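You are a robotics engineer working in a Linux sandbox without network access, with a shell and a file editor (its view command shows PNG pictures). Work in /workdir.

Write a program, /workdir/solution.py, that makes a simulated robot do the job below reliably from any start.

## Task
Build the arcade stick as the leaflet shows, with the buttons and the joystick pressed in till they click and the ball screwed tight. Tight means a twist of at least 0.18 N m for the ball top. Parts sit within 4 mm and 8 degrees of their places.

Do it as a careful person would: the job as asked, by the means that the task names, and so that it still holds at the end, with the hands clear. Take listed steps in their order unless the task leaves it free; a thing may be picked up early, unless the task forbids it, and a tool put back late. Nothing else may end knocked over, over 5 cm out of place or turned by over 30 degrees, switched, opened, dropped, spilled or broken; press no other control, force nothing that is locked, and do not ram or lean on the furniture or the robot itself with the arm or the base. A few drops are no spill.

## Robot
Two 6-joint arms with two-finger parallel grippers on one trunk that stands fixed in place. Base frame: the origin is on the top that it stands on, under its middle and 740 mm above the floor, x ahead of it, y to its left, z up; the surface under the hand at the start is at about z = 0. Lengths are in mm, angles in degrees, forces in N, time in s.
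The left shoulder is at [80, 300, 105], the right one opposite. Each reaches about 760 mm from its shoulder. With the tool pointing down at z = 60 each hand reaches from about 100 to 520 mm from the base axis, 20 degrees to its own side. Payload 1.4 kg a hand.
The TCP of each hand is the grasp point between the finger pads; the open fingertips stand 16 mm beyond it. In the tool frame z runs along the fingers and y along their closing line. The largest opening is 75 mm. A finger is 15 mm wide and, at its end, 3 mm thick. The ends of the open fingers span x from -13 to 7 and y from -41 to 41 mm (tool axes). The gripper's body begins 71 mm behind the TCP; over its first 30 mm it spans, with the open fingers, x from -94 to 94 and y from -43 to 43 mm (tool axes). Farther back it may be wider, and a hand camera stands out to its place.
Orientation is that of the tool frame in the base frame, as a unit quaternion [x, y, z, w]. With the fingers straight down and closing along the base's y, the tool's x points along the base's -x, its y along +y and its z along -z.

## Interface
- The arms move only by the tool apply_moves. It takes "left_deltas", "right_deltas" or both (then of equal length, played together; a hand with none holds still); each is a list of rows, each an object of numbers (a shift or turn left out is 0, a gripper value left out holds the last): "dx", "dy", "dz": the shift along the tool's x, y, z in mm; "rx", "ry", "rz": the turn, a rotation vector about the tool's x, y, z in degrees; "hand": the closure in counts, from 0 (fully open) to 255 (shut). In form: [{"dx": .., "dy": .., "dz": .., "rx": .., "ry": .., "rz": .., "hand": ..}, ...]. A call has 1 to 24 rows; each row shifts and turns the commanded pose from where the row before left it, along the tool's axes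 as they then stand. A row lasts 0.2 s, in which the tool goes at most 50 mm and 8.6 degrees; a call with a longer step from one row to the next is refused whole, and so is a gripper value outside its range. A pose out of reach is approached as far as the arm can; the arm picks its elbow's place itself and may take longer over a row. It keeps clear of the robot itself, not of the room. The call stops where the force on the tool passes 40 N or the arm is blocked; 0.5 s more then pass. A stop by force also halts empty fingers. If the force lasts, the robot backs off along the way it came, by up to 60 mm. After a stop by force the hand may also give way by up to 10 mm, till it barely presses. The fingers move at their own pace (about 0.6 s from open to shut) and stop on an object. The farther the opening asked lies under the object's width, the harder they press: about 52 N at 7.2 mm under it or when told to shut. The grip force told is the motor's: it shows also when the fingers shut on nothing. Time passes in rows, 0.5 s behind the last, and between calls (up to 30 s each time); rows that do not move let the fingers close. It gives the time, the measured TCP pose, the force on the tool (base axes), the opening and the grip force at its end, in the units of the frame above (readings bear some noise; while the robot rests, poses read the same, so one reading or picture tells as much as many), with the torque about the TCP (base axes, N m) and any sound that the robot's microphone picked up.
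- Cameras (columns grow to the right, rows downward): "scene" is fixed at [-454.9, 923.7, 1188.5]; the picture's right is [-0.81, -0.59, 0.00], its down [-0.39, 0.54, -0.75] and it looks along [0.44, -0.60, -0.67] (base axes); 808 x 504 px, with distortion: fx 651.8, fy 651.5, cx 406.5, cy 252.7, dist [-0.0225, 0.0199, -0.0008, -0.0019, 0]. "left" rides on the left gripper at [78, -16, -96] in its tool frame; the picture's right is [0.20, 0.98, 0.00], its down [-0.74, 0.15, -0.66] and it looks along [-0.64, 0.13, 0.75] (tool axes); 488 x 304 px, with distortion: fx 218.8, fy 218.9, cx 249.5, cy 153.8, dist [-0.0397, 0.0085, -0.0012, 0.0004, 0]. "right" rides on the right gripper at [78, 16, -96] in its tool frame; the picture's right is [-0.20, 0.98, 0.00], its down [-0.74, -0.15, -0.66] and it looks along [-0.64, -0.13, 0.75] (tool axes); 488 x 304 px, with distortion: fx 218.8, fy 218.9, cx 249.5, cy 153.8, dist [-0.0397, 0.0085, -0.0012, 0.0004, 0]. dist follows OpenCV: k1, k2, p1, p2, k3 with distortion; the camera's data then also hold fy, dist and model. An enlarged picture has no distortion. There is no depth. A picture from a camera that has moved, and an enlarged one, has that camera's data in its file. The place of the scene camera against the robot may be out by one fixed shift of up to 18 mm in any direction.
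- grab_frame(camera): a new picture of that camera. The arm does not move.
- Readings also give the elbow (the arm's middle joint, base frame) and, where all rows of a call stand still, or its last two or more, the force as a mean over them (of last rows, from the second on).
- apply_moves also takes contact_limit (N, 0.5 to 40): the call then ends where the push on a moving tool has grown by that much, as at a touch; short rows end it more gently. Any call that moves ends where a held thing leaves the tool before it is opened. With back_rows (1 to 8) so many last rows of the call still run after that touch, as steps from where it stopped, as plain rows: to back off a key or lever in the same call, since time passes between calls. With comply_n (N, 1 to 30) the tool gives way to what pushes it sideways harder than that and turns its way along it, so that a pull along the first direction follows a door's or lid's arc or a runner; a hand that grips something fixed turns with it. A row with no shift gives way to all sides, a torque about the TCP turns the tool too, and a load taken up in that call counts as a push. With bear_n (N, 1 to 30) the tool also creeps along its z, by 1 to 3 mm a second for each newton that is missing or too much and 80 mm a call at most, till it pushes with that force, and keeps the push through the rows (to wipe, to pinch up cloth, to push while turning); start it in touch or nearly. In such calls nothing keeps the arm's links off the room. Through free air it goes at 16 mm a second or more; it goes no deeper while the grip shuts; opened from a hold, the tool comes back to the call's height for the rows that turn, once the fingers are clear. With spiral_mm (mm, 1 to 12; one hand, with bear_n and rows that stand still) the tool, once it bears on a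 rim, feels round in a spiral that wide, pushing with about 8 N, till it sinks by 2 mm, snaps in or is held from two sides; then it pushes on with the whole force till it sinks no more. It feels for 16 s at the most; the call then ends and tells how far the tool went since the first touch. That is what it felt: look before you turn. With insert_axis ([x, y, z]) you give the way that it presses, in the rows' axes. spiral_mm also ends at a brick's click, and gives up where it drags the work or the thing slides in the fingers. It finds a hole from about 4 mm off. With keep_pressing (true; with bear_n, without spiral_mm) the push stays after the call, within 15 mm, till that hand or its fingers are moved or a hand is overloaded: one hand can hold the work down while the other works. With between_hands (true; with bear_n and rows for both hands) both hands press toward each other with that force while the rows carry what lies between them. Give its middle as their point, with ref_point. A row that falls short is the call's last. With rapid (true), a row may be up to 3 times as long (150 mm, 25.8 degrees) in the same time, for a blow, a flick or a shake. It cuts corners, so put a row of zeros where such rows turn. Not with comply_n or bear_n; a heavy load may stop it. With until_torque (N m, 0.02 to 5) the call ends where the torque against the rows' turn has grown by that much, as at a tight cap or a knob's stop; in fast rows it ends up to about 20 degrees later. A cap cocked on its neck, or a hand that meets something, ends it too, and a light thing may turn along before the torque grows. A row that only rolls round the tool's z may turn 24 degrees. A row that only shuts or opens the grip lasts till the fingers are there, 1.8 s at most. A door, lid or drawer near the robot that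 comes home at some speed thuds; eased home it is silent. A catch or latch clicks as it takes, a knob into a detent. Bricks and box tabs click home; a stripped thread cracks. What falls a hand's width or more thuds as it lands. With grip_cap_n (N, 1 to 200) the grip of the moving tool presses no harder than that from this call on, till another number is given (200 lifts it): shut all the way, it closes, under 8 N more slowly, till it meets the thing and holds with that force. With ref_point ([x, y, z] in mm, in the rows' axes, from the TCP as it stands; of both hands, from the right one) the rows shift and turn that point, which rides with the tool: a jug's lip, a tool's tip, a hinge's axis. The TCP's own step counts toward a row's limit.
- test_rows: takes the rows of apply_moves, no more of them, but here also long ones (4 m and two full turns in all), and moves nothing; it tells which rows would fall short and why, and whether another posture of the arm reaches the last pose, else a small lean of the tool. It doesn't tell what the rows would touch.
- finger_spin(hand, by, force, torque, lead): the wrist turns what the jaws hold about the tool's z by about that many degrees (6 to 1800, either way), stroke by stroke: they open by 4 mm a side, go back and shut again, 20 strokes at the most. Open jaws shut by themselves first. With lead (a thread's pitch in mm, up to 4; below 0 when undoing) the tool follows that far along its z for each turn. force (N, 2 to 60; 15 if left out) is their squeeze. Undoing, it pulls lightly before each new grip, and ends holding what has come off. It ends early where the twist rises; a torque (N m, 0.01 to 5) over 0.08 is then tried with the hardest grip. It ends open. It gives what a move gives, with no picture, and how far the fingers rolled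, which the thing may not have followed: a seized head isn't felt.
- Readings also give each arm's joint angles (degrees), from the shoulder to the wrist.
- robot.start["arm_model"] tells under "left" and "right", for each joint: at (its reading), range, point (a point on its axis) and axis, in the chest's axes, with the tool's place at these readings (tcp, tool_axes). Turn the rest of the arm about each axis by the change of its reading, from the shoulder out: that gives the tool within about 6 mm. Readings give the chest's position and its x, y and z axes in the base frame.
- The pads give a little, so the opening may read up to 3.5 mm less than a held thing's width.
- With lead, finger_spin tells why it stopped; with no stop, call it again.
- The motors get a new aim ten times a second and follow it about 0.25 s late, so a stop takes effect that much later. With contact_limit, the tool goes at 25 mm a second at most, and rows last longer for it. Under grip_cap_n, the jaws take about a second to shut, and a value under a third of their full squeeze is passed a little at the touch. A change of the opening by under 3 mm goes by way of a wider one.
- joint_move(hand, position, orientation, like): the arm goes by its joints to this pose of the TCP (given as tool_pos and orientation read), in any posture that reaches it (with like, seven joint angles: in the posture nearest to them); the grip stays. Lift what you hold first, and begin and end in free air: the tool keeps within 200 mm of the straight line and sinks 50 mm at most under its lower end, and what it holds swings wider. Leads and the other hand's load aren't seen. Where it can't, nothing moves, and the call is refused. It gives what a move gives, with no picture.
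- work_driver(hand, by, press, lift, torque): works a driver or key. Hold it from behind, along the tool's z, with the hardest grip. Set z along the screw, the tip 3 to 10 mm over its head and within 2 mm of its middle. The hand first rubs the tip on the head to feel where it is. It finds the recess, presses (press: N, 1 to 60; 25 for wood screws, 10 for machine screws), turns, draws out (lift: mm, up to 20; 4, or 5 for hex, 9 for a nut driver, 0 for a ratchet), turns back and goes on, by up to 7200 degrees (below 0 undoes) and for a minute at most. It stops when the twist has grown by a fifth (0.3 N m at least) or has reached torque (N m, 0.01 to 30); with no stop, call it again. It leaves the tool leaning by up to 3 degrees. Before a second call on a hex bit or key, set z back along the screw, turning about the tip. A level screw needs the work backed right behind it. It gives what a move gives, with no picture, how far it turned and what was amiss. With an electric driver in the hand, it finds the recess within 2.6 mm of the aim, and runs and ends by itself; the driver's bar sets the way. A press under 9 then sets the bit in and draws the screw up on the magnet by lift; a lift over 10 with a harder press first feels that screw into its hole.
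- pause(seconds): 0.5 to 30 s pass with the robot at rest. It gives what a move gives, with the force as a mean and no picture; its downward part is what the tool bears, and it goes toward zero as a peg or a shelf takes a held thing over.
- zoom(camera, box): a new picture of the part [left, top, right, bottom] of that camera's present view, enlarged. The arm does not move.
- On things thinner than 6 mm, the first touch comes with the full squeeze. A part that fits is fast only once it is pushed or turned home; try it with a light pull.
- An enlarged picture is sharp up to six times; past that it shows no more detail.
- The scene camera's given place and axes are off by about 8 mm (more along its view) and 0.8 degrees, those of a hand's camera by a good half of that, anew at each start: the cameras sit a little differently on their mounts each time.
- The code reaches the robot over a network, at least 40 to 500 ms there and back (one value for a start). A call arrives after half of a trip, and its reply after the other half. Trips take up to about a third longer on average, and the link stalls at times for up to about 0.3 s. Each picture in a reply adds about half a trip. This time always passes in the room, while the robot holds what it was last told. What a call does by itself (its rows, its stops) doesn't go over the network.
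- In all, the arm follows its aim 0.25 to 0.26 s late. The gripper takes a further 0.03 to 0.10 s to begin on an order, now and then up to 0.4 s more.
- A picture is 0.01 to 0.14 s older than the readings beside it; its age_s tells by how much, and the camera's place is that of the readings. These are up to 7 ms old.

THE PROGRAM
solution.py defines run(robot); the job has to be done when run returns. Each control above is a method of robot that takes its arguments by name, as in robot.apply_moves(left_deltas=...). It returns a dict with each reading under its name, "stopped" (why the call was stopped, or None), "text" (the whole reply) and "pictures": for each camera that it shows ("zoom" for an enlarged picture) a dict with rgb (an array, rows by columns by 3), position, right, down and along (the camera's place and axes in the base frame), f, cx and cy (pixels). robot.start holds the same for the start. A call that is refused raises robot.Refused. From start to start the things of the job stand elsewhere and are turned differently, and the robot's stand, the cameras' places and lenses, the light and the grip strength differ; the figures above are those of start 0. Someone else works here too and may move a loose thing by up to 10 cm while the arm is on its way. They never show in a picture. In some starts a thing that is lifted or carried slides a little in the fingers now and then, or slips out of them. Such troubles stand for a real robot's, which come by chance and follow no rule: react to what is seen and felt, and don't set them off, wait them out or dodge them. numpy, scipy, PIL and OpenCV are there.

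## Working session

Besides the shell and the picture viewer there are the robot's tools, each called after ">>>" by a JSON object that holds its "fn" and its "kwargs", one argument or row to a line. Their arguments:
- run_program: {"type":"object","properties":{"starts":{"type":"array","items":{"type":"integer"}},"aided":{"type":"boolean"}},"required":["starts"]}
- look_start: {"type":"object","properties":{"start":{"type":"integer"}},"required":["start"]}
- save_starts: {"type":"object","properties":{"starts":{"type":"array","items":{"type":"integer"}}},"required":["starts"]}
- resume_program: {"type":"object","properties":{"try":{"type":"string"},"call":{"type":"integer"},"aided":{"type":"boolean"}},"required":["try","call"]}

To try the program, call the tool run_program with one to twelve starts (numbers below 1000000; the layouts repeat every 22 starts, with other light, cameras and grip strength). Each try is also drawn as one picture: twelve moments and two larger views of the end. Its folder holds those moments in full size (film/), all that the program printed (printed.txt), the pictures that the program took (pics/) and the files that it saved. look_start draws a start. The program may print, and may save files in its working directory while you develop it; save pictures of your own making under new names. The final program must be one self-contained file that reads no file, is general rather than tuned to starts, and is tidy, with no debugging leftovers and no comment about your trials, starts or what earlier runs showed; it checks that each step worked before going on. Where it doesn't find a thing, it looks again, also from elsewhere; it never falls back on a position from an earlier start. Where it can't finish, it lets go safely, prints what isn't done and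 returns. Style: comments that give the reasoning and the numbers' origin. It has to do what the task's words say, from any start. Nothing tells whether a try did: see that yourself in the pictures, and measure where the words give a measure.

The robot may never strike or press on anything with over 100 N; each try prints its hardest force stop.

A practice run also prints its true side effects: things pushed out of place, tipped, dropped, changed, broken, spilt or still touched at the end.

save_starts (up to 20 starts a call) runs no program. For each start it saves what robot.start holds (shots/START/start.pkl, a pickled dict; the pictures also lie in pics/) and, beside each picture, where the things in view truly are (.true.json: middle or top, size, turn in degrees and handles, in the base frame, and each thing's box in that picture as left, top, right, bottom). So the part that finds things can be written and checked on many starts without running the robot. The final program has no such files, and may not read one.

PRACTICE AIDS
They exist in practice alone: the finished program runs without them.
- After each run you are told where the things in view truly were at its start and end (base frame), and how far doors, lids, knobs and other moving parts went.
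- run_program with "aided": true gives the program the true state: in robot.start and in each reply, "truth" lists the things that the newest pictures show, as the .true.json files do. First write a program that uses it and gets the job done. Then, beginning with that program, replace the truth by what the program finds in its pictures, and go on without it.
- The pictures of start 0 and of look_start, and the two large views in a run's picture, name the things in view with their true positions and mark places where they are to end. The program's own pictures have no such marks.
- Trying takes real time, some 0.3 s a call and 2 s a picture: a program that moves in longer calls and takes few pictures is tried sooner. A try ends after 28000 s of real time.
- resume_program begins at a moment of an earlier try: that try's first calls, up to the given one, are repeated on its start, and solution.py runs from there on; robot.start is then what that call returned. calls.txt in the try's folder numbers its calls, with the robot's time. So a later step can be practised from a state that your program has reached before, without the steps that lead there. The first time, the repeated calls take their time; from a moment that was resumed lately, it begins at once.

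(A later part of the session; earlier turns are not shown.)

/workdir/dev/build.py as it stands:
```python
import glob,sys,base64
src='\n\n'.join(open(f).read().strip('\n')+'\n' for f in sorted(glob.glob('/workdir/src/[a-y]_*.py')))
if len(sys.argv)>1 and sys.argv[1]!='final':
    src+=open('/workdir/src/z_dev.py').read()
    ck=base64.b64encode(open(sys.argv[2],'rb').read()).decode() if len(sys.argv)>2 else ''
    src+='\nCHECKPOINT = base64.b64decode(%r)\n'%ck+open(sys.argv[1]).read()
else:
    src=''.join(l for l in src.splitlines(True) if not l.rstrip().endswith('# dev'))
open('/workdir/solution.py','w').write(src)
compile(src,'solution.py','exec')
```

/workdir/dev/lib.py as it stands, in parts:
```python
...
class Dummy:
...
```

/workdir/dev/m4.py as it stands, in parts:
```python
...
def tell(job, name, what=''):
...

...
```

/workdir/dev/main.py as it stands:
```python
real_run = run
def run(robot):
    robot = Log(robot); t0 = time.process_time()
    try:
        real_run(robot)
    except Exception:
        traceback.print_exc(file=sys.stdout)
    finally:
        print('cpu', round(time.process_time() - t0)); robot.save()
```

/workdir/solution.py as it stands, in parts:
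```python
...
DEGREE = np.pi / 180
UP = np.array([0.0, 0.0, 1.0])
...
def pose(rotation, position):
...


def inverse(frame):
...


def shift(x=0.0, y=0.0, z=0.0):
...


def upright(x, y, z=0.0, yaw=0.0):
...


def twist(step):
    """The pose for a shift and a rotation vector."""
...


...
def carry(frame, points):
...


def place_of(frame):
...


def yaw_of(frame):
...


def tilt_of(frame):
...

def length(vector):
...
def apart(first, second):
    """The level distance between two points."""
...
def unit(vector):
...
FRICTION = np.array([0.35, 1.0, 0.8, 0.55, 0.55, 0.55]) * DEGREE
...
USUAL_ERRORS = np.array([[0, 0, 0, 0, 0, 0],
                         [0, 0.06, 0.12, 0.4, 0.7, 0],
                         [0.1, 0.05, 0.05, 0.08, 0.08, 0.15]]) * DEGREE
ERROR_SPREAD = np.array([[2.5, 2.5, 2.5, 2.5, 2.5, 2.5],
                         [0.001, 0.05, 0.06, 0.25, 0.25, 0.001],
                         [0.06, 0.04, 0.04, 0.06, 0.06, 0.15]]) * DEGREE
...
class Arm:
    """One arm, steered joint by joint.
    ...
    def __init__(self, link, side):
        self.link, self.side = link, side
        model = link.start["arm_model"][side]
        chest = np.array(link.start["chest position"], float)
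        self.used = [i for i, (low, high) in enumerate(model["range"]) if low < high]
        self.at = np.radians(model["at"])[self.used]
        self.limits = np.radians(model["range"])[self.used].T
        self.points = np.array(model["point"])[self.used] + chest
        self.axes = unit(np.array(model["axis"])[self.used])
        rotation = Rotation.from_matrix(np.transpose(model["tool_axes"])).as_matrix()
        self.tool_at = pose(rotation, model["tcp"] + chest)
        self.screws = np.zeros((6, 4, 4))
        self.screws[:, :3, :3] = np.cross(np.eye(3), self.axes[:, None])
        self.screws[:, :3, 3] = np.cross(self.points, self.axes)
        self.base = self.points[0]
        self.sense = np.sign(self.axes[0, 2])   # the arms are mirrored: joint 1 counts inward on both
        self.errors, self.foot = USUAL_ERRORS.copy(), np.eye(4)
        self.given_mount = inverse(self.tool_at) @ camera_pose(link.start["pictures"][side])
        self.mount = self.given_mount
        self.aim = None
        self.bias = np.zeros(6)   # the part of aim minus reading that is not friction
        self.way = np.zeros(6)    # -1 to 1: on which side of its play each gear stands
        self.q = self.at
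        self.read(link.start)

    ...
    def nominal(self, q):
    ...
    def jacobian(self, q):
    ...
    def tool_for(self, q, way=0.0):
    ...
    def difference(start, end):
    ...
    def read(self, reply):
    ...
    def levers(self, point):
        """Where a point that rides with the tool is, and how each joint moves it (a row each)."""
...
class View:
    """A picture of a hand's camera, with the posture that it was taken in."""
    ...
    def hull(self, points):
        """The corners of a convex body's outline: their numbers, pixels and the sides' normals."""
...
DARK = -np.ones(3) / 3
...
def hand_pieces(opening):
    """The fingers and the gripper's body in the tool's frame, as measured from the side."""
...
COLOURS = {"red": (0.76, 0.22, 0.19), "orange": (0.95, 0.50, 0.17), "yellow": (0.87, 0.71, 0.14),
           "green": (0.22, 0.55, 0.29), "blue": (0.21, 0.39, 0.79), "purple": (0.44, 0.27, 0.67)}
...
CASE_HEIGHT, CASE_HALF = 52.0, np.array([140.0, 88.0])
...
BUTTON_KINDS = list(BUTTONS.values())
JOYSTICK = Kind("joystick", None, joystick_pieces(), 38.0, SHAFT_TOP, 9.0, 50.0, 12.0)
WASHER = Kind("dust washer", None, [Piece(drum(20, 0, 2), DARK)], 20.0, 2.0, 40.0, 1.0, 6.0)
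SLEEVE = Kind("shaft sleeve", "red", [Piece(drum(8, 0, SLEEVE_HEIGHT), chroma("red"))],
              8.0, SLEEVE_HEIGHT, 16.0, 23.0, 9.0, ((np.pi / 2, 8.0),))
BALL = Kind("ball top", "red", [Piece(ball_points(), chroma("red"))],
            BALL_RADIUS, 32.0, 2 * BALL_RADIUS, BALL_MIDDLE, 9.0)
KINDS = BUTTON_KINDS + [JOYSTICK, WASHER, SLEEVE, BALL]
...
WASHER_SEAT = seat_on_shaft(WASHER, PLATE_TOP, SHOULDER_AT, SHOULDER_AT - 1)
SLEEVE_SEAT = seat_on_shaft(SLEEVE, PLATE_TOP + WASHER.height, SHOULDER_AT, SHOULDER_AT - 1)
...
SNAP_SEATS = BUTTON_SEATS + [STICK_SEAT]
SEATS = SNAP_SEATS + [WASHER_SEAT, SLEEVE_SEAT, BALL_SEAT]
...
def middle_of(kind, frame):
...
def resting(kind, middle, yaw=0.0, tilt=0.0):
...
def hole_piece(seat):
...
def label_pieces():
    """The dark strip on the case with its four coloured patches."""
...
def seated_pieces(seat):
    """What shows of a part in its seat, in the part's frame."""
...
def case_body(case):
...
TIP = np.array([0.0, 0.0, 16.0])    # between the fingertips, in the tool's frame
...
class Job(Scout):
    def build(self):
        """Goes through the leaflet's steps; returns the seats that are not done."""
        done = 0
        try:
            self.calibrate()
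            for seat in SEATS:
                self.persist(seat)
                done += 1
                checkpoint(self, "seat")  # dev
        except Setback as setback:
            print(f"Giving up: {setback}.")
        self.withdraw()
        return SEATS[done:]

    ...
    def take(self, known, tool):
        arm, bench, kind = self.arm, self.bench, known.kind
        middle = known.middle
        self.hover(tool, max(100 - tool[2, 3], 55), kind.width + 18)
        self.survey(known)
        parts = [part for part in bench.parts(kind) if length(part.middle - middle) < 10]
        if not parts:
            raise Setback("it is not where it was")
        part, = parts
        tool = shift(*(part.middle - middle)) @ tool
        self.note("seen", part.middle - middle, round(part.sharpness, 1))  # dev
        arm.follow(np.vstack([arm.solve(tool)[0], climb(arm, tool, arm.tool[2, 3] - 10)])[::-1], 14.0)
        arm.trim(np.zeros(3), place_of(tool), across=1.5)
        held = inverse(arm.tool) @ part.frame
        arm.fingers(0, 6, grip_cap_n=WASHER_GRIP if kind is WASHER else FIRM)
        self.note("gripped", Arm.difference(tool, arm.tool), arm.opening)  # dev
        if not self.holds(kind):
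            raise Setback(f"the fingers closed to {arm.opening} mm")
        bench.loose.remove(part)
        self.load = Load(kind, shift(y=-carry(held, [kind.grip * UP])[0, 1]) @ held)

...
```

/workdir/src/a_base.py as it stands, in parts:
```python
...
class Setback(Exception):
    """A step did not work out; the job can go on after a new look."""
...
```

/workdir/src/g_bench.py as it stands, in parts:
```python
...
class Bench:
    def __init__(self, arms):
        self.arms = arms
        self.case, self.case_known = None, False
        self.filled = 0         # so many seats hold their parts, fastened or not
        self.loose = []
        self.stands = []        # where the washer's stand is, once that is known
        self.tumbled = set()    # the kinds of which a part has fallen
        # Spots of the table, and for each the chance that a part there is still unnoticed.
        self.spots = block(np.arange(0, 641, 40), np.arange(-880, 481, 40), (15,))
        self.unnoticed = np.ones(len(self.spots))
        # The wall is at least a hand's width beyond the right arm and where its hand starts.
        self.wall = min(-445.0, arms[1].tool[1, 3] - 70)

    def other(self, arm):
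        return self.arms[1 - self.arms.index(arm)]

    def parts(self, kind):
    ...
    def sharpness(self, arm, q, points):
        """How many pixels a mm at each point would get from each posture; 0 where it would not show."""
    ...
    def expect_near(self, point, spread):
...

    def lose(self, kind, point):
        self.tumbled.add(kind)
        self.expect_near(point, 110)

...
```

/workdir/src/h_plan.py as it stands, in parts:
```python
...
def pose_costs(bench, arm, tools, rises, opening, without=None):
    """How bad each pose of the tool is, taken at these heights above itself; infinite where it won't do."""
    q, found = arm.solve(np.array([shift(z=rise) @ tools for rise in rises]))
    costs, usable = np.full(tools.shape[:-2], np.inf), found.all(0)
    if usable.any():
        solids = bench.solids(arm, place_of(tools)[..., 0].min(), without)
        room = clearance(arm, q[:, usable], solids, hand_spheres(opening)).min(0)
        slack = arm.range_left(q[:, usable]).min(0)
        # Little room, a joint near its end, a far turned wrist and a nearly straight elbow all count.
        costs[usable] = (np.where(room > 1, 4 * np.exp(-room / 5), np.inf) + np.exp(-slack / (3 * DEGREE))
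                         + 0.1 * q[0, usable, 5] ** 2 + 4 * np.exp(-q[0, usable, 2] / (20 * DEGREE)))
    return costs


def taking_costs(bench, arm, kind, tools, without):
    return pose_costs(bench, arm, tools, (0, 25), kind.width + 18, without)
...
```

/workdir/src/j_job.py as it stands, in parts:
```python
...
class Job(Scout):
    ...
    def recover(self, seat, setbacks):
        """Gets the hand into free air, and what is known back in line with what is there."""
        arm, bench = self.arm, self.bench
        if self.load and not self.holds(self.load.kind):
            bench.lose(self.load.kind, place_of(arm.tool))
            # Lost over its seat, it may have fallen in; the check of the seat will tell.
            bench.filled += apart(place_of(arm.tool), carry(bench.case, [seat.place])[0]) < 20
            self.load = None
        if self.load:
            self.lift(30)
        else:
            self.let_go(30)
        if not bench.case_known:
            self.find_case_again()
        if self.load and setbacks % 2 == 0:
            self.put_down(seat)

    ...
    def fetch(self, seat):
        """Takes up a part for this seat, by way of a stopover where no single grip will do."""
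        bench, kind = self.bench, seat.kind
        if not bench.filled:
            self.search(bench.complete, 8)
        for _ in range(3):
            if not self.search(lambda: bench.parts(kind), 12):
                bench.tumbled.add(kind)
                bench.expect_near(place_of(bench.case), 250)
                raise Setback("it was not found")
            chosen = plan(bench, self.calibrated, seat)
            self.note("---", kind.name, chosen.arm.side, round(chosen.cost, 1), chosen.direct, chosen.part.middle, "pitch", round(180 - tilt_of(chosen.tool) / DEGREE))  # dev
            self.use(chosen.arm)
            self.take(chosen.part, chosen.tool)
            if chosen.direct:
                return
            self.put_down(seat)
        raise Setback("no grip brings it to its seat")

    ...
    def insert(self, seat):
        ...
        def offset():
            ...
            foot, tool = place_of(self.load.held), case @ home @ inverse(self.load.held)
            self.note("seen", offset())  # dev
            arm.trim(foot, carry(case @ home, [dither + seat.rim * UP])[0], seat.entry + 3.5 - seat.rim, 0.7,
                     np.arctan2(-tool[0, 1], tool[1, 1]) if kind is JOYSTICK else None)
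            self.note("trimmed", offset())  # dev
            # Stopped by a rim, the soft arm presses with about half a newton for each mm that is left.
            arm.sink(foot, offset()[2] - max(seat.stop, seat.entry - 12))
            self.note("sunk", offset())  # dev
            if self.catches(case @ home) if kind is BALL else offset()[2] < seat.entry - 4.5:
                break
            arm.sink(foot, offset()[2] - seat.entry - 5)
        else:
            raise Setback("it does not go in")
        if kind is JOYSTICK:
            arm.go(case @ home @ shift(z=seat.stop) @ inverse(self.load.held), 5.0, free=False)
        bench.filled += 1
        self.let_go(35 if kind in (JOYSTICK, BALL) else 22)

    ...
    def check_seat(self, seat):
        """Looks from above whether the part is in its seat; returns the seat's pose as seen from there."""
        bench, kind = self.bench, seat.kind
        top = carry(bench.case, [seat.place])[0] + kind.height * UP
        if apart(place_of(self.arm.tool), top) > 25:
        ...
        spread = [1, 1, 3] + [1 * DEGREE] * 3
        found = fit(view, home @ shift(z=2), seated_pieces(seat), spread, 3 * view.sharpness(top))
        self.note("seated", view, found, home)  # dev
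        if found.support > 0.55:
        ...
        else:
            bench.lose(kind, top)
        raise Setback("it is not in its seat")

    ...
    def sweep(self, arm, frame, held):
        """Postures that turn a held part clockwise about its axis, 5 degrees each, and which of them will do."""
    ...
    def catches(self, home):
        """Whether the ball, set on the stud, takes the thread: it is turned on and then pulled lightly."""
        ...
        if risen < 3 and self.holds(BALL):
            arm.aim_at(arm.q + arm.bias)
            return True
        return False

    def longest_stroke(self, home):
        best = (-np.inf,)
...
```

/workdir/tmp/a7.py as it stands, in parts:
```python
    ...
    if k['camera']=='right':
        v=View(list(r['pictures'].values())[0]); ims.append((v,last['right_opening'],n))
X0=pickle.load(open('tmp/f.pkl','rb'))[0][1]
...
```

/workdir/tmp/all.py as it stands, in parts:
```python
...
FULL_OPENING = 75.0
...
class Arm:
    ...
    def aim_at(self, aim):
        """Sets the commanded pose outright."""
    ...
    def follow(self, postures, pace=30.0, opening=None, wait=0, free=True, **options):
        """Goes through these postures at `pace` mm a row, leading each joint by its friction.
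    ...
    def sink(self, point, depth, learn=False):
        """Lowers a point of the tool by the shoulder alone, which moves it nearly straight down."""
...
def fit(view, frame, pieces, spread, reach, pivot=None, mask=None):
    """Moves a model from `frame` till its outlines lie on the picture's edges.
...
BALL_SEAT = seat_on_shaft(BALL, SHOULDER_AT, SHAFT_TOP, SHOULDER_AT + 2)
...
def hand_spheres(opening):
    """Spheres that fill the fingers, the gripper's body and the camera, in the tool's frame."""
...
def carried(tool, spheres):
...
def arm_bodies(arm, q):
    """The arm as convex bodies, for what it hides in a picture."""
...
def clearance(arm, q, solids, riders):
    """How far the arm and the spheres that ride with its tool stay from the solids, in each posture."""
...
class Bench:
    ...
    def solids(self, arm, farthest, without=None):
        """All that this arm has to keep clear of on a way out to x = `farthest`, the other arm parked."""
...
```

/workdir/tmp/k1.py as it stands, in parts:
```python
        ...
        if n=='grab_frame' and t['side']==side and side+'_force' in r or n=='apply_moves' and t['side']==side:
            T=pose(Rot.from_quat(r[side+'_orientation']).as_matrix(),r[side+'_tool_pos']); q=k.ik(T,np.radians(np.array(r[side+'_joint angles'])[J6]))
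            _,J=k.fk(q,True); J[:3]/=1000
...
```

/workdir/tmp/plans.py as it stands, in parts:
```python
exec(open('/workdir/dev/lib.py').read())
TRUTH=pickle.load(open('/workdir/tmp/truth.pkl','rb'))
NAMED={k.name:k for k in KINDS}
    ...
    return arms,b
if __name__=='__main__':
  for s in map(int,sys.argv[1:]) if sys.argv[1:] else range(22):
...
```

```bash
cd /workdir
cat > dev/fake.py <<'E'
"""A toy world with its own renderer, for catching slips of the pen and trying the recovery paths.
usage: fake.py layout seed [drop=p] [move=p] [slide=p] [tumble=p]"""
import sys,types,pickle,os,time,numpy as np,cv2
def load(path='/workdir/solution.py'):
    m=types.ModuleType('sol'); sys.modules['sol']=m; g=m.__dict__
    exec(compile(open(path).read(),path,'exec'),g); return g
G=load(); globals().update({k:v for k,v in G.items() if not k.startswith('__')})
TRUTH=pickle.load(open('/workdir/tmp/truth.pkl','rb')); NAMED={k.name:k for k in KINDS}
def kind_of(t): return NAMED.get(t['name'].replace('arcade ','').replace('small ','').replace(' unit',''))
class Thing:
    def __init__(s,kind,frame): s.kind,s.frame,s.seat,s.fast,s.turned=kind,frame,None,False,0.
class Fake:
    class Refused(Exception): pass
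    def __init__(s,layout,seed,**p):
        s.p=p; s.rng=r=np.random.default_rng(seed); s.start=pickle.load(open(f'/workdir/shots/{layout}/start.pkl','rb')); s.start.pop('truth',None)
        s.arms={x:Arm(s,x) for x in('left','right')}; s.t=0; s.heard=''
        for a in s.arms.values():
            a.errors=USUAL_ERRORS+r.normal(size=(3,6))*ERROR_SPREAD*0.6; a.mount=a.given_mount@twist(r.normal(size=6)*([3]*3+[.4*DEGREE]*3))
            a.aim=a.q.copy(); a.thing=None; a.want=75; a.cap=200
        T=TRUTH[layout]; c=[t for t in T if 'case' in t['name']][0]; s.case=upright(*c['centre'][:2],52,c['yaw']*DEGREE)
        s.things=[Thing(kind_of(t),upright(*t['centre'][:2],14*(kind_of(t) is WASHER),t['yaw']*DEGREE)) for t in T if kind_of(t)]
    def tool(s,a,q=None): return a.tool_for(a.q if q is None else q,a.way)
    def reply(s,stopped=None,**more):
        r=dict(stopped=stopped,time_s=s.t,text=('heard: '+s.heard if s.heard else '')+(stopped or ''),heard=s.heard or None,**more); s.heard=''
        for x,a in s.arms.items():
            T=a.nominal(a.q); j=np.zeros(7); j[a.used]=np.degrees(a.q)
            r.update({x+'_tool_pos':place_of(T).round(1),x+'_orientation':Rotation.from_matrix(T[:3,:3]).as_quat().round(3),x+'_joint angles':j.round(1),x+'_opening':a.opening,x+'_force':np.zeros(3),x+'_torque':np.zeros(3)})
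        return r
    def ik(s,a,T):
        q=a.aim.copy()
        for _ in range(8):
            F,J=a.jacobian(q); q=q+np.linalg.lstsq(J,a.difference(F,T),rcond=None)[0]
        return q
    def free_seat(s,th,F,cap):
        for seat in SEATS:
            if seat.kind is th.kind and apart(place_of(F),carry(s.case,[seat.place])[0])<cap and not any(o.seat is seat for o in s.things if o is not th): return seat
    def depth(s,a,q):
        T=s.tool(a,q); th=a.thing
        if th is None:
            tip=carry(T,[TIP])[0]
            for o in s.things:
                if o.seat and o.kind in BUTTON_KINDS and a.opening<5 and apart(tip,place_of(o.frame))<10:
                    return o.frame[2,3]+30-tip[2]
            return -tip[2]
        F=T@a.held; z=F[2,3]; L=inverse(s.case)@F
        if (np.abs(L[:2,3])>CASE_HALF).any(): return max(-carry(F,np.vstack([p.points for p in th.kind.pieces]))[:,2].min(),-carry(T,[TIP])[0,2])
        if th.seat is None:
            seat=s.free_seat(th,F,1.8 if th.kind is not WASHER else 2.6)
            near=s.free_seat(th,F,12)
            if seat and L[2,3]-seat.place[2]<seat.entry: th.seat=seat
            else: return (near.place[2]+near.entry if near else 0)-L[2,3]
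        up=L[2,3]-th.seat.place[2]
        if up>th.seat.entry+1: th.seat=None; return -1
        return (6-th.turned/(2*np.pi) if th.kind is BALL else 0 if th.fast else 2)-up
    def step(s,a):
        q=np.clip(a.q,a.aim-FRICTION*.95,a.aim+FRICTION*.95); th=a.thing; stop=None
        if th and th.kind is BALL and th.seat:
            d=-yaw_of(s.tool(a,q)@inverse(s.tool(a)))
            if th.turned+d>12*np.pi: th.fast=True; th.turned=12*np.pi; return 'torque' if d>2*DEGREE and a.cap<100 else None
            th.turned+=d
        lever=a.levers(TIP)[1][1,2]; pen=s.depth(a,q)
        if pen>0 or (th and th.kind is BALL and th.turned>.5): q[1]+=pen/lever
        if pen>7:
            for o in s.things:
                if o.seat in SNAP_SEATS and not o.fast and apart(carry(s.tool(a),[TIP])[0],place_of(o.frame))<10: o.fast=True; s.heard+='snap'; o.frame=shift(z=-2)@o.frame
        a.way=np.clip(a.way+(q-a.q)/(0.2*DEGREE),-1,1); moved=length(place_of(s.tool(a,q))-place_of(s.tool(a))); a.q=q
        if th:
            if not th.seat and moved>15:
                if s.rng.random()<s.p.get('slide',0)/15:
                    P=shift(*carry(a.held,[th.kind.grip*UP])[0]); a.held=P@twist(np.array([s.rng.normal()*1.5,0,s.rng.uniform(0,4),0,s.rng.normal()*.1,0]))@inverse(P)@a.held; print('WORLD: slide')
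                if s.rng.random()<s.p.get('drop',0)/15:
                    th.frame=s.tool(a)@a.held; a.thing=None; a.opening=0.; s.fall(th,25); s.heard+='thud'; return 'the held thing left the tool'
            th.frame=s.tool(a)@a.held
        elif moved>15 and s.rng.random()<s.p.get('move',0)/30:
            free=[o for o in s.things if not o.seat]
            if s.rng.random()<.3:
                new=shift(*s.rng.uniform(-20,20,2))@s.case@upright(0,0,0,s.rng.normal()*.1); print('WORLD: case moved')
                for o in s.things:
                    if o.seat: o.frame=new@inverse(s.case)@o.frame
                s.case=new
            elif free:
                o=min(free,key=lambda o:length(place_of(o.frame)-place_of(s.tool(a))))
                for _ in range(50):
                    F=shift(*s.rng.uniform(-70,70,2))@o.frame
                    if s.room(o,F): o.frame=F; print('WORLD: moved',o.kind.name,place_of(F)); break
    def room(s,o,F): return all(apart(place_of(F),place_of(x.frame))>52 for x in s.things if x is not o) and (np.abs((inverse(s.case)@F)[:2,3])>CASE_HALF+40).any() and 100<F[0,3]<490
    def fall(s,th,scatter=0):
        F=th.frame
        if th.seat:
            h=6-th.turned/(2*np.pi) if th.kind is BALL else 2*(th.seat in SNAP_SEATS and not th.fast)
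            th.frame=upright(*carry(s.case,[th.seat.place])[0]+h*UP,yaw_of(F) if th.kind is not JOYSTICK else yaw_of(s.case)); return
        m=middle_of(th.kind,F); tilt=tilt_of(F); yaw=np.arctan2(F[1,2],F[0,2]) if tilt>.6 else yaw_of(F)
        if scatter:
            for _ in range(200):
                n=m+np.r_[s.rng.normal(size=2)*scatter,0]; L=carry(inverse(s.case),[n])[0]; scatter*=1.03
                if s.room(th,shift(*n)) or ((np.abs(L[:2])<CASE_HALF-20).all() and min(apart(L,np.array(x.place)) for x in SEATS)>45): break
            m=n; yaw=s.rng.uniform(0,6.3); tilt=s.rng.choice([1.5,1.5,3.1]) if s.rng.random()<s.p.get('tumble',0) else 0
        floor=52*(np.abs(carry(inverse(s.case),[m])[0,:2])<CASE_HALF).all()
        tilt,h=min([(0,th.kind.height/2),*th.kind.fallen],key=lambda e:abs(e[0]-tilt)+(e[0]==0)*(.1 if th.kind is not SLEEVE else .6))
        th.frame=resting(th.kind,[m[0],m[1],floor+h],yaw,tilt); print('WORLD: rests',th.kind.name,middle_of(th.kind,th.frame),round(tilt/DEGREE),round(yaw/DEGREE))
    def grip(s,a):
        if a.thing and a.want>a.thing.kind.width: th=a.thing; a.thing=None; s.fall(th)
        if a.thing: return
        for o in s.things:
            if a.want<o.kind.width<a.opening+2:
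                L=inverse(s.tool(a))@o.frame; c=carry(L,np.linspace(0,o.kind.height,9)[:,None]*UP); c=c[length(c-[0,0,8]).argmin()]
                if abs(c[0])<9 and abs(c[1])<(a.opening-o.kind.width)/2+1 and -8<c[2]<16.5:
                    a.thing=o; a.held=shift(y=-c[1]*(not o.seat))@L; a.opening=o.kind.width-1.5; return
        a.opening=a.want
    def apply_moves(s,left_deltas=None,right_deltas=None,**k):
        a=s.arms['left' if left_deltas else 'right']; a.cap=k.get('grip_cap_n',a.cap); rows=left_deltas or right_deltas; assert len(rows)<=24; s.t+=.8
        for r in rows:
            d=np.array([r['dx'],r['dy'],r['dz'],*np.radians([r['rx'],r['ry'],r['rz']])]); assert length(d[:3])<=50 and length(d[3:])<=8.6*DEGREE
            a.aim=s.ik(a,a.nominal(a.aim)@twist(d)); s.t+=.2
            if 'hand' in r: a.want=75*(1-r['hand']/255); s.grip(a)
            stop=s.step(a)
            if stop: a.aim=a.q.copy(); return s.reply(stop)
        return s.reply()
    def joint_move(s,hand,position,orientation):
        a=s.arms[hand]; a.aim=s.ik(a,pose(Rotation.from_quat(orientation).as_matrix(),position)); s.t+=1.3; s.step(a); return s.reply()
    def pause(s,seconds): s.t+=seconds+.5; return s.reply()
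    def render(s,side,box=None):
        a=s.arms[side]; p=dict(s.start['pictures'][side],rgb=np.full((304,488,3),128,np.uint8))
        if box:
            k=488/(box[2]-box[0]); p.update(f=p['f']*k,fy=p['f']*k,cx=(p['cx']-box[0])*k,cy=(p['cy']-box[1])*k,dist=np.zeros(5))
        v=View(p,a); im=np.full((608,976,3),190,np.uint8)
        def paint(P,c):
            if (v.depth(P)>5).all(): cv2.fillConvexPoly(im,((np.clip(v.hull(P)[1],-3000,3000)*2+.5)*8).round().astype(np.int32),tuple(float(x) for x in np.ones(3)*c*200),shift=3)
        def draw(o):
            for i,pc in sorted(enumerate(seated_pieces(o.seat) if o.seat and o is not a.thing else o.kind.pieces),key=lambda e:e[1].points[:,2].min()+100*(e[1].faces is not None)):
                if pc.faces is not None and unit(carry(inverse(o.frame),[v.eye])[0]-pc.points[0])@pc.faces<.3: continue
                if o.seat and pc.tint is None: continue
                paint(carry(o.frame,pc.points),np.array(COLOURS[o.kind.colour]) if o.kind.colour else .1 if pc.tint is DARK else [.55,.8,.35,.4][i])
        order=sorted(s.things,key=lambda o:-length(middle_of(o.kind,o.frame)-v.eye)+(1000*(SEATS.index(o.seat)-9) if o.seat in SEATS[10:] else 0))
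        low=[o for o in order if o.frame[2,3]<20 and not o.seat and o is not a.thing]
        for o in low: draw(o)
        paint(case_body(s.case),.5); paint(case_body(s.case)[1::2],.75)
        for i,pc in enumerate(label_pieces()): paint(carry(s.case,pc.points),.12 if not i else np.array(COLOURS[['red','yellow','green','blue'][i-1]]))
        for seat in SNAP_SEATS: paint(carry(s.case,hole_piece(seat).points),.08)
        for o in order:
            if o not in low and o is not a.thing: draw(o)
        if a.thing: draw(a.thing)
        for pc in hand_pieces(a.opening): paint(carry(v.tool,pc.points),.07)
        p['rgb']=np.clip(cv2.resize(im,(488,304),interpolation=cv2.INTER_AREA)+s.rng.normal(size=(304,488,3))*1.5,0,255).astype(np.uint8); s.t+=.4
        return p
    def grab_frame(s,camera): return s.reply(pictures={camera:s.render(camera)})
    def zoom(s,camera,box): return s.reply(pictures={'zoom':s.render(camera,box)})
if __name__=='__main__':
    os.makedirs('/workdir/tmp/fake',exist_ok=True); os.chdir('/workdir/tmp/fake'); G['checkpoint']=lambda *a:None
    w=Fake(int(sys.argv[1]),int(sys.argv[2]),**{a.split('=')[0]:float(a.split('=')[1]) for a in sys.argv[3:]})
    G['run'](w)
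    print('RESULT',sys.argv[1:],'t',round(w.t),[o.kind.name for o in w.things if not(o.fast or o.seat in(WASHER_SEAT,SLEEVE_SEAT))])
E
time python3 dev/fake.py 1 0 2>&1 | cut -c1-170 | head -90
```

```text
   [3] joint_move: 
   [4] apply_moves: 
   [5] joint_move: 
   [6] apply_moves: 
   [8] apply_moves: 
   [10] apply_moves: 
   [12] apply_moves: 
   [13] apply_moves: 
   [15] apply_moves: 
   [17] apply_moves: 
   [18] apply_moves: 
   [20] apply_moves: 
   [21] apply_moves: 
   [22] apply_moves: 
   [24] apply_moves: 
   [26] apply_moves: 
   [28] apply_moves: 
   [30] apply_moves: 
   [32] apply_moves: 
   [34] apply_moves: 
   [35] apply_moves: 
  82.0 [36] misfits [0.3 0.3 0.4 0.3 0.2 0.4 0.4 0.3 0.2 0.2 0.6 0.2 0.2] 13 [np.float64(1.0), np.float64(1.0)]
  82.0 [36] search right 8.69 14
   [37] apply_moves: 
  88.4 [45] --- orange button right 2.6 True [144.4 -27.9  15. ] pitch 0
   [46] apply_moves: 
  94.2 [49] seen [ 0.1 -0.8  0. ] 2.2
   [50] apply_moves: 
   [51] apply_moves: 
  98.6 [51] gripped [ 0.3 -0.3  0.3 -0.   0.1 -0.3] 26.0 F [0. 0. 0.]
   [52] apply_moves: 
 104.6 [53] held 1.00 n 28 [-0.4  0.5 -0.2  0.2  0.2  0. ]
 104.6 [53] case [ 0.7  0.9  0.   0.2 -0.4 -0. ] F [0. 0. 0.]
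   [54] apply_moves: 
 106.8 [55] held 1.00 n 50 [ 0.1 -0.2 -0.3 -0.3  0.1 -0. ]
 106.8 [55] case [ 0.2  0.5  0.2  0.1 -0.2 -0.1] F [0. 0. 0.]
 106.8 [55] seen [-0.3 -0.2 26.9  0.  -0.2  0.3] F [0. 0. 0.]
 106.8 [55] trimmed [-0.3 -0.2 26.9  0.  -0.2  0.3] F [0. 0. 0.]
   [56] joint_move: 
   [57] pause: 
 109.1 [57] sunk [ 0.1 -0.4 23.2 -0.2 -0.7  0.3] F [0. 0. 0.]
   [58] joint_move: 
   [59] pause: 
 111.8 [60] held 1.00 n 48 [-0.   0.   0.1 -0.2 -0.1 -0. ]
 111.8 [60] case [ 0.3  0.5  0.2  0.1 -0.1 -0.1] F [0. 0. 0.]
 111.8 [60] seen [-0.3 -0.2 26.8  0.3 -0.3  0.3] F [0. 0. 0.]
 111.8 [60] trimmed [-0.3 -0.2 26.8  0.3 -0.3  0.3] F [0. 0. 0.]
   [61] joint_move: 
   [62] pause: 
 114.1 [62] sunk [ 0.1 -0.4 23.3  0.  -0.8  0.3] F [0. 0. 0.]
   [63] joint_move: 
   [64] pause: 
 116.8 [65] held 1.00 n 49 [-0.   0.   0.1 -0.2 -0.  -0. ]
 116.8 [65] case [ 0.3  0.5  0.2  0.1 -0.1 -0.1] F [0. 0. 0.]
 116.8 [65] seen [-0.3 -0.2 26.8  0.4 -0.5  0.3] F [0. 0. 0.]
   [66] joint_move: 
   [67] pause: 
   [68] joint_move: 
   [69] pause: 
 121.4 [69] trimmed [ 0.6  0.6 26.6  0.7 -0.7  0.3] F [0. 0. 0.]
   [70] joint_move: 
   [71] pause: 
 123.7 [71] sunk [ 0.9  0.4 23.3  0.4 -1.1  0.3] F [0. 0. 0.]
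   [72] joint_move: 
   [73] pause: 
 126.4 [74] held 1.00 n 49 [-0.  -0.   0.  -0.1  0.1 -0. ]
 126.4 [74] case [ 0.2  0.4  0.2  0.1 -0.1 -0.1] F [0. 0. 0.]
 126.4 [74] seen [ 0.5  0.6 26.7  0.7 -0.8  0.3] F [0. 0. 0.]
   [75] joint_move: 
   [76] pause: 
 128.7 [76] trimmed [-1.   1.4 26.7  0.8 -0.4  0.3] F [0. 0. 0.]
   [77] joint_move: 
   [78] pause: 
 131.0 [78] sunk [ 0.9  0.4 10.7 -0.3 -2.4  0.2] F [0. 0. 0.]
   [79] apply_moves: 
 133.8 [80] case [ 0.2  0.3  0.3  0.1 -0.2 -0. ] F [0. 0. 0.]
 133.8 [80] seated 1.00 n 66 [-0.2  0.2  2.7 -0.2  0.   0.1]
   [81] apply_moves: 
   [82] apply_moves: heard: snap
 138.0 [82] pressed [ 0.7 -4.7 -0.4  0.   0.   0. ] 8 F [0. 0. 0.]
   [83] joint_move: 
   [84] apply_moves: 
 141.1 [84] --- purple button left 5.4 True [488.9  66.4  15. ] pitch 18
   [85] apply_moves: 
   [86] apply_moves: 
 149.9 [88] seen [-0.4 -1.3  0. ] 2.2
   [89] apply_moves: 
   [90] apply_moves: 
 154.5 [90] gripped [-0.2  0.3 -0.9  0.1  0.2 -0.1] 26.0 F [0. 0. 0.]
The purple button: as it is held, it cannot be brought to its seat.
real	0m32.639s
user	0m33.119s
sys	0m0.392s
```

```bash
cd /workdir
python3 - <<'E'
p='dev/fake.py'; s=open(p).read()
s=s.replace("a=s.arms[hand]; a.aim=s.ik(a,pose(Rotation.from_quat(orientation).as_matrix(),position)); s.t+=1.3; s.step(a); return s.reply()",
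"""a=s.arms[hand]; s.t+=1.3
        for a.aim in np.linspace(a.aim,s.ik(a,pose(Rotation.from_quat(orientation).as_matrix(),position)),9)[1:]: s.step(a)
        return s.reply()""")
s=s.replace("text=('heard: '+s.heard if s.heard else '')+(stopped or '')","text=('heard: '+s.heard if s.heard else '')+(stopped or '') or 'time_s'")
open(p,'w').write(s)
p='src/h_plan.py'; s=open(p).read()
old=s[s.index("        # Little room"):s.index("    return costs\n\n\ndef taking")]
new='''        # Little room, a joint near its end, a far turned wrist and a nearly straight elbow all count.
        costs[usable] = (np.where(room > -1, 4 * np.exp(-room / 5) + 12 * np.exp(-np.maximum(room, -1)), np.inf)
                         + np.exp(-slack / (3 * DEGREE)) + 12 * np.exp(-slack / DEGREE)
                         + 0.1 * q[0, usable, 5] ** 2 + 4 * np.exp(-q[0, usable, 2] / (20 * DEGREE)))
'''
s=s.replace(old,new); open(p,'w').write(s)
E
python3 dev/build.py dev/main.py
(python3 dev/fake.py 1 0 > tmp/f1.txt 2>&1 &  python3 dev/fake.py 18 0 > tmp/f2.txt 2>&1; wait; sleep 5); for f in tmp/f1.txt tmp/f2.txt; do grep -E -- '---|^The|Giving|Error|File|RESULT|misfit|search|cpu|stroke|wrung|pulled|put down|dev:' $f | cut -c1-150; done
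```

```text
  82.0 [36] misfits [0.3 0.3 0.4 0.3 0.2 0.4 0.4 0.3 0.2 0.2 0.6 0.2 0.2] 13 [np.float64(1.0), np.float64(1.0)]
  82.0 [36] search right 8.69 14
  88.4 [45] --- orange button right 3.2 True [144.4 -27.9  15. ] pitch 0
 122.9 [66] --- purple button left 7.6 True [488.9  66.4  15. ] pitch 18
 159.6 [86] --- red button right 5.0 True [ 478.1 -127.3   15. ] pitch 0
 200.7 [107] --- yellow button right 3.0 True [ 262.5 -240.3   15. ] pitch 0
 231.4 [126] --- green button right 2.8 True [ 321.2 -270.5   15. ] pitch 0
 261.3 [145] --- blue button right 2.9 True [ 411.2 -243.9   15. ] pitch 0
 290.6 [164] --- green button right 2.9 True [ 204.7 -341.8   15. ] pitch 0
 320.7 [183] --- blue button right 4.9 True [ 470.7 -268.7   15. ] pitch 6
 351.2 [202] --- red button right 7.2 True [477.2  -7.4  15. ] pitch 18
 382.1 [221] --- yellow button right 2.9 True [ 424.6 -356.6   15. ] pitch 0
 412.0 [240] --- joystick left 0.8 True [464.7 198.1  36.5] pitch 6
 448.2 [260] --- dust washer left 1.0 True [270.6 182.6  15. ] pitch 0
 470.6 [275] --- shaft sleeve left 1.6 True [ 201.  -115.1   15.5] pitch 6
 495.6 [290] --- ball top left 0.9 True [114.8 168.5  16. ] pitch 6
 524.1 [307] pulled 190 rose 5.619541163641827 [0. 0. 0.]
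The ball top: the left arm cannot reach [313.  60. 124.].
 562.3 [331] pulled 190 rose -0.15413151578113116 [0. 0. 0.]
The ball top: it is not in its seat.
 569.2 [335] search left 19.74 0
 571.8 [337] search left 10.92 0
 574.2 [339] search left 6.79 0
 577.2 [341] search left 5.03 0
 581.2 [343] search left 4.36 0
 584.4 [345] search left 3.11 0
 589.8 [347] search left 2.73 0
 592.2 [349] search right 2.29 0
 603.2 [353] search right 2.41 0
 605.8 [355] search right 1.86 0
 608.8 [357] search right 1.28 0
 614.8 [359] search left 1.17 0
The ball top: it was not found.
 626.2 [363] search left 33.43 0
 630.0 [365] search left 25.77 0
 633.4 [367] search left 20.58 0
 637.0 [369] search left 15.7 0
 639.6 [371] search left 11.81 0
 643.8 [373] search right 10.0 0
 650.6 [376] search right 11.38 0
 653.2 [378] search right 7.7 0
 656.0 [380] search right 5.98 0
 659.6 [382] search right 4.67 0
 663.6 [384] search right 3.45 0
 667.6 [386] search right 3.07 0
The ball top: it was not found.
 673.2 [389] search right 34.8 0
 676.4 [391] search right 26.43 0
 680.0 [393] search right 19.52 0
 683.8 [395] search right 14.42 0
 686.0 [397] search right 13.89 0
 689.6 [399] search right 10.54 0
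 692.6 [401] search right 8.37 0
 696.2 [403] search right 7.35 0
 699.0 [405] search left 6.19 0
 707.2 [408] search left 6.92 0
 709.8 [410] search left 4.34 0
 712.4 [412] search left 3.57 0
The ball top: it was not found.
 719.6 [415] search left 33.18 0
 722.2 [417] search left 26.63 0
 726.2 [419] search left 21.18 0
 729.0 [421] search left 14.84 0
 731.8 [423] search left 13.18 0
 735.4 [425] search left 10.95 0
 737.8 [427] search right 8.3 0
 745.2 [430] search right 9.13 0
 748.2 [432] search right 7.05 0
 751.2 [434] search right 5.95 0
 754.8 [436] search right 3.89 0
 758.0 [438] search right 3.04 0
The ball top: it was not found.
 765.2 [441] search right 32.95 0
 767.6 [443] search right 29.53 0
 771.2 [445] search right 23.88 0
 774.2 [447] search right 15.99 0
 777.0 [449] search right 13.55 0
 779.8 [451] search right 11.76 0
 784.2 [453] search right 10.12 0
 786.4 [455] search right 7.48 0
 790.0 [457] search right 5.75 0
 793.0 [459] search left 5.51 0
 801.2 [462] search left 7.07 0
 804.8 [464] search left 4.75 0
The ball top: it was not found.
 810.0 [467] search left 35.46 0
 812.4 [469] search left 27.05 0
 815.8 [471] search left 20.39 0
 818.6 [473] search left 16.57 0
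 821.4 [475] search left 12.47 0
 825.4 [477] search left 9.89 0
 827.6 [479] search left 9.69 0
 832.0 [481] search left 8.38 0
 834.8 [483] search right 7.57 0
 841.2 [486] search right 8.33 0
 843.6 [488] search right 5.32 0
 846.4 [490] search right 3.58 0
The ball top: it was not found.
Giving up: the ball top could not be fitted.
cpu 165
RESULT ['1', '0'] t 855 ['ball top']
Giving up: the case was not found.
The hands could not be taken away: the right arm has no free way to [ 230. -300.  175.].
cpu 3
RESULT ['18', '0'] t 8 ['dust washer', 'shaft sleeve', 'joystick', 'ball top', 'red button', 'yellow button', 'green button', 'blue button', 'green bu
```

```bash
cd /workdir
python3 - <<'E'
p='src/g_bench.py'; s=open(p).read()
old=s[s.index("        # The wall is at least"):s.index("    def other(")]
new='''        # The wall on the right leaves room for the arm, for its hand as it starts, and for the parts.
        hand = carried(arms[1].tool, hand_spheres(FULL_OPENING))
        self.wall = min(arms[1].base[1] - 145, (hand[:, 1] - hand[:, 3]).min() - 10)

'''
s=s.replace(old,new); open(p,'w').write(s)
p='src/j_job.py'; s=open(p).read()
s=s.replace('''            if self.catches(case @ home) if kind is BALL else offset()[2] < seat.entry - 4.5:
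                break
            arm.sink(foot, offset()[2] - seat.entry - 5)
''','''            if self.catches(case @ home) if kind is BALL else offset()[2] < seat.entry - 4.5:
                break
            if offset()[2] < seat.entry + 2:
                arm.sink(foot, offset()[2] - seat.entry - 5)
''')
s=s.replace('''            arm.aim_at(arm.q + arm.bias)
            return True
        return False
''','''            arm.aim_at(arm.q + arm.bias)
            return True
        arm.follow(self.sweep(arm, home @ shift(z=BALL_SEAT.entry + 5), held)[0][reached::-1], 38.0)
        return False
''')
s=s.replace('''        found = fit(view, home @ shift(z=2), seated_pieces(seat), spread, 3 * view.sharpness(top))
''','''        # Until it is made fast, a button stands 2 mm high and the ball 6.
        found = max((fit(view, home @ shift(z=rise), seated_pieces(seat), spread, 3 * view.sharpness(top))
                     for rise in (1, 5)), key=lambda each: each.support)
''')
s=s.replace('''            bench.lose(self.load.kind, place_of(arm.tool))
            # Lost over its seat, it may have fallen in; the check of the seat will tell.
            bench.filled += apart(place_of(arm.tool), carry(bench.case, [seat.place])[0]) < 20
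            self.load = None
''','''            bench.lose(self.load.kind, place_of(arm.tool))
            # Lost over its seat, it may have fallen in; the check of the seat will tell.
            bench.filled += int(apart(place_of(arm.tool), carry(bench.case, [seat.place])[0]) < 20)
            self.load = None
''')
s=s.replace('''                bench.tumbled.add(kind)
                bench.expect_near(place_of(bench.case), 250)
                raise Setback("it was not found")
''','''                bench.lose(kind, place_of(bench.case), 250)
                bench.filled += 1   # it may be in its seat after all; the check of the seat will tell
                raise Setback("it was not found")
''')
s=s.replace("bench.lose(self.load.kind, place_of(arm.tool))","bench.lose(self.load.kind, place_of(arm.tool), 110)").replace("bench.lose(kind, top)","bench.lose(kind, top, 110)")
open(p,'w').write(s)
p='src/g_bench.py'; s=open(p).read()
s=s.replace('''    def lose(self, kind, point):
        self.tumbled.add(kind)
        self.expect_near(point, 110)''','''    def lose(self, kind, point, spread):
        self.tumbled.add(kind)
        self.expect_near(point, spread)''')
open(p,'w').write(s)
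p='dev/fake.py'; s=open(p).read()
s=s.replace("if pen>0 or (th and th.kind is BALL and th.turned>.5)","if pen>0 or (th and th.kind is BALL and th.seat and th.turned>.5)")
s=s.replace("if up>th.seat.entry+1:","if up>th.seat.entry+1 and th.turned<.5:")
open(p,'w').write(s)
E
cat > dev/fk.sh <<'E'
#!/bin/bash
# usage: fk.sh "layout seed opts" ...
cd /workdir; i=0
printf '%s\n' "$@" | OMP_NUM_THREADS=1 OPENBLAS_NUM_THREADS=1 xargs -P2 -I{} sh -c 'python3 dev/fake.py {} > "tmp/fake/$(echo {} | tr " " _).txt" 2>&1'
for a in "$@"; do grep -E -- "${PAT:-^The|Giving|Error|File|RESULT|put down|dev:|WORLD}" "tmp/fake/$(echo $a | tr ' ' _).txt" | cut -c1-170; done
E
chmod +x dev/fk.sh; python3 dev/build.py dev/main.py; PAT='^The|Giving|Error|File|RESULT|put down|dev:|WORLD|misfit|wrung|pulled|False' dev/fk.sh "1 0" "18 0"
```

```text
  82.0 [36] misfits [0.3 0.3 0.4 0.3 0.2 0.4 0.4 0.3 0.2 0.2 0.6 0.2 0.2] 13 [np.float64(1.0), np.float64(1.0)]
 523.5 [307] pulled 190 rose -0.08367422793854473 [0. 0. 0.]
The ball top: the fingers have missed it.
The ball top: the fingers have missed it.
The ball top: the fingers have missed it.
The ball top: the fingers have missed it.
The ball top: the fingers have missed it.
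The ball top: the fingers have missed it.
The ball top: the fingers have missed it.
The ball top: the fingers have missed it.
Giving up: the ball top could not be fitted.
RESULT ['1', '0'] t 614 ['ball top']
Giving up: the case was not found.
The hands could not be taken away: the right arm has no free way to [ 230. -300.  175.].
RESULT ['18', '0'] t 8 ['dust washer', 'shaft sleeve', 'joystick', 'ball top', 'red button', 'yellow button', 'green button', 'blue button', 'green button', 'blue button'
```

```bash
cd /workdir; grep -A14 pulled tmp/fake/1_0.txt | cut -c1-150; cat > tmp/y.py <<'E'
exec(open('/workdir/tmp/plans.py').read().split("if __name__")[0])
for s in range(22):
    st=pickle.load(open(f'/workdir/shots/{s}/start.pkl','rb'))
    arms=[Arm(Dummy(st),x) for x in('left','right')]; b=Bench(arms); a=arms[1]
    S=b.solids(a,400); R=hand_spheres(75)
    print(s,place_of(a.tool).round(),(a.q/DEGREE).round(),round(b.wall),[int(clearance(a,a.q[None],[x],R)[0]) for x in S[-4:]], place_of(arms[0].tool).round(), (arms[0].q/DEGREE).round())
E
python3 tmp/y.py
```

```text
 523.5 [307] pulled 190 rose -0.08367422793854473 [0. 0. 0.]
 527.8 [310] case [ 0.7  0.4 -0.1  0.2 -0.1  0. ] F [0. 0. 0.]
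 527.8 [310] seated 0.87 n 73 [ 0.3  0.2  6.1 -0.   0.   0.1]
The ball top: the fingers have missed it.
 542.5 [315] SETBACK
 545.5 [317] case [ 0.2 -0.2  0.1  0.1 -0.1 -0.1] F [0. 0. 0.]
 545.5 [317] seated 0.84 n 53 [-0.1 -0.4  6.   0.2  0.   0. ]
The ball top: the fingers have missed it.
 551.6 [321] SETBACK
 554.6 [323] case [ 0.4 -0.1 -0.   0.1 -0.1 -0. ] F [0. 0. 0.]
 554.6 [323] seated 0.86 n 55 [-0.1 -0.4  6.   0.1 -0.   0.1]
The ball top: the fingers have missed it.
 560.7 [327] SETBACK
 563.7 [329] case [ 0.3 -0.2  0.1  0.1 -0.2 -0.1] F [0. 0. 0.]
 563.7 [329] seated 0.84 n 53 [-0.  -0.4  5.9  0.  -0.  -0. ]
0 [ 395. -294.  120.] [ 1. 25. 74. 82. 89.  1.] -445 [60, 60, 60, 60] [395. 294. 112.] [ 0. 25. 76. 79. 89.  1.]
1 [ 396. -294.  120.] [ 1. 25. 74. 82. 89.  1.] -445 [60, 60, 60, 60] [394. 294. 112.] [ 1. 25. 76. 79. 89.  1.]
2 [ 395. -294.  120.] [ 1. 25. 74. 82. 89.  1.] -445 [60, 60, 60, 60] [395. 295. 111.] [ 0. 25. 76. 79. 89.  1.]
3 [ 395. -294.  120.] [ 1. 25. 74. 82. 89.  1.] -445 [60, 60, 60, 60] [395. 294. 113.] [ 1. 25. 76. 79. 89.  1.]
4 [ 396. -295.  120.] [ 0. 25. 74. 82. 89.  1.] -445 [60, 60, 60, 60] [395. 294. 112.] [ 0. 25. 76. 79. 89.  1.]
5 [ 395. -294.  120.] [ 1. 25. 74. 82. 89.  1.] -445 [60, 60, 60, 60] [395. 294. 112.] [ 1. 25. 76. 79. 89.  1.]
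6 [ 395. -294.  121.] [ 1. 25. 74. 82. 89.  1.] -445 [60, 60, 60, 60] [395. 294. 119.] [ 1. 25. 74. 81. 89.  1.]
7 [ 396. -294.  119.] [ 1. 25. 74. 81. 89.  1.] -445 [60, 60, 60, 60] [395. 294. 112.] [ 1. 25. 76. 79. 89.  1.]
8 [ 157. -536.  121.] [-59.   2. 103.  76.  90. -59.] -610 [60, -27, 60, 60] [395. 294. 119.] [ 1. 25. 74. 81. 89.  1.]
9 [ 157. -536.  121.] [-59.   2. 103.  76.  91. -58.] -610 [60, -27, 60, 60] [396. 294. 105.] [ 1. 25. 78. 78. 89.  1.]
10 [ 395. -295.  120.] [ 0. 25. 74. 82. 89.  1.] -445 [60, 60, 60, 60] [395. 295. 113.] [ 0. 25. 76. 79. 89.  1.]
11 [ 157. -536.  121.] [-59.   2. 103.  76.  91. -58.] -610 [60, -27, 60, 60] [395. 294. 113.] [ 1. 25. 76. 79. 90.  1.]
12 [ 395. -295.  120.] [ 1. 25. 74. 82. 89.  1.] -445 [60, 60, 60, 60] [394. 294. 113.] [ 1. 25. 76. 79. 89.  1.]
13 [ 396. -294.  119.] [ 1. 26. 73. 82. 89.  1.] -445 [60, 60, 60, 60] [395. 294. 112.] [ 1. 25. 76. 79. 89.  1.]
14 [ 397. -294.  119.] [ 0. 26. 74. 81. 89.  1.] -445 [60, 60, 60, 60] [395. 293. 107.] [ 1. 25. 77. 78. 89.  1.]
15 [ 396. -295.  120.] [ 0. 25. 74. 81. 89.  1.] -445 [60, 60, 60, 60] [394. 294. 112.] [ 1. 25. 76. 79. 89.  1.]
16 [ 396. -294.  120.] [ 1. 25. 74. 82. 89.  0.] -445 [60, 60, 60, 60] [394. 294. 112.] [ 1. 25. 76. 79. 89.  1.]
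17 [ 393. -295.  123.] [ 1. 25. 73. 83. 90.  1.] -445 [60, 60, 60, 60] [395. 294. 118.] [ 1. 25. 75. 81. 89.  1.]
18 [  85. -637.  119.] [-78.  16.  86.  77.  90. -78.] -711 [60, -35, 60, 60] [395. 295. 112.] [ 0. 25. 76. 79. 89.  1.]
19 [ 396. -294.  120.] [ 1. 25. 74. 82. 89.  1.] -445 [60, 60, 60, 60] [394. 294. 112.] [ 1. 25. 76. 79. 89.  1.]
20 [ 395. -294.  120.] [ 1. 25. 74. 82. 89.  1.] -445 [60, 60, 60, 60] [395. 294. 113.] [ 1. 25. 76. 79. 89.  1.]
21 [ 395. -294.  120.] [ 1. 25. 74. 82. 89.  1.] -445 [60, 60, 60, 60] [395. 294. 113.] [ 1. 25. 76. 79. 89.  1.]
```

```bash
cd /workdir
python3 - <<'E'
p='src/g_bench.py'; s=open(p).read()
old=s[s.index("        # The wall on the right"):s.index("    def other(")]
new='''        # The wall on the right leaves room for the arm as it starts, and for the parts.
        self.wall = min(arms[1].base[1] - 145, np.vstack(arm_bodies(arms[1], arms[1].q))[:, 1].min() - 5)

'''
s=s.replace(old,new); open(p,'w').write(s)
p='dev/fake.py'; s=open(p).read()
s=s.replace("        for o in s.things:\n            if a.want<","        for o in sorted(s.things,key=lambda o:-o.kind.width):\n            if a.want<")
open(p,'w').write(s)
E
python3 dev/build.py dev/main.py; PAT='^The|Giving|Error|File|RESULT|put down|dev:|WORLD|misfit|wrung|pulled|False|cpu' dev/fk.sh "1 0" "18 0"
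```

```text
  82.0 [36] misfits [0.3 0.3 0.4 0.3 0.2 0.4 0.4 0.3 0.2 0.2 0.6 0.2 0.2] 13 [np.float64(1.0), np.float64(1.0)]
 523.5 [307] pulled 190 rose -0.08367422793854473 [0. 0. 0.]
 692.3 [362] wrung 2.31 [0. 0. 0.] 33.5
 713.5 [372] wrung 0.0 [0. 0. 0.] 33.5
The arcade stick is built.
cpu 35
RESULT ['1', '0'] t 725 []
  48.8 [21] misfits [ 0.3  0.3  0.2 28.  21.3 13.5] 7 [np.float64(1.0), np.float64(1.0)] F [0. 0. 0.]
The orange button: the case is not where it was.
 258.7 [156] --- green button right 9.3 False [ 182.1 -791.9   15. ] pitch 34
 281.5 [166] put down [ 280.7 -200.1    1.1]
WORLD: rests green button [ 278.9 -193.8   15. ] 0 -102
 316.1 [188] --- blue button right 10.7 False [ 489.8 -734.8   15. ] pitch 42
 339.1 [198] put down [ 280.7 -199.9    0.8]
WORLD: rests blue button [ 278.8 -194.    15. ] 0 141
dev: gone dust washer [ 288.3 -615.4    1. ] 0.0
 546.6 [321] pulled 190 rose -0.07808209071207273 [0. 0. 0.]
 715.2 [376] wrung 2.28 [0. 0. 0.] 33.5
 735.4 [386] wrung -0.0 [0. 0. 0.] 33.5
The arcade stick is built.
cpu 34
RESULT ['18', '0'] t 746 []
```

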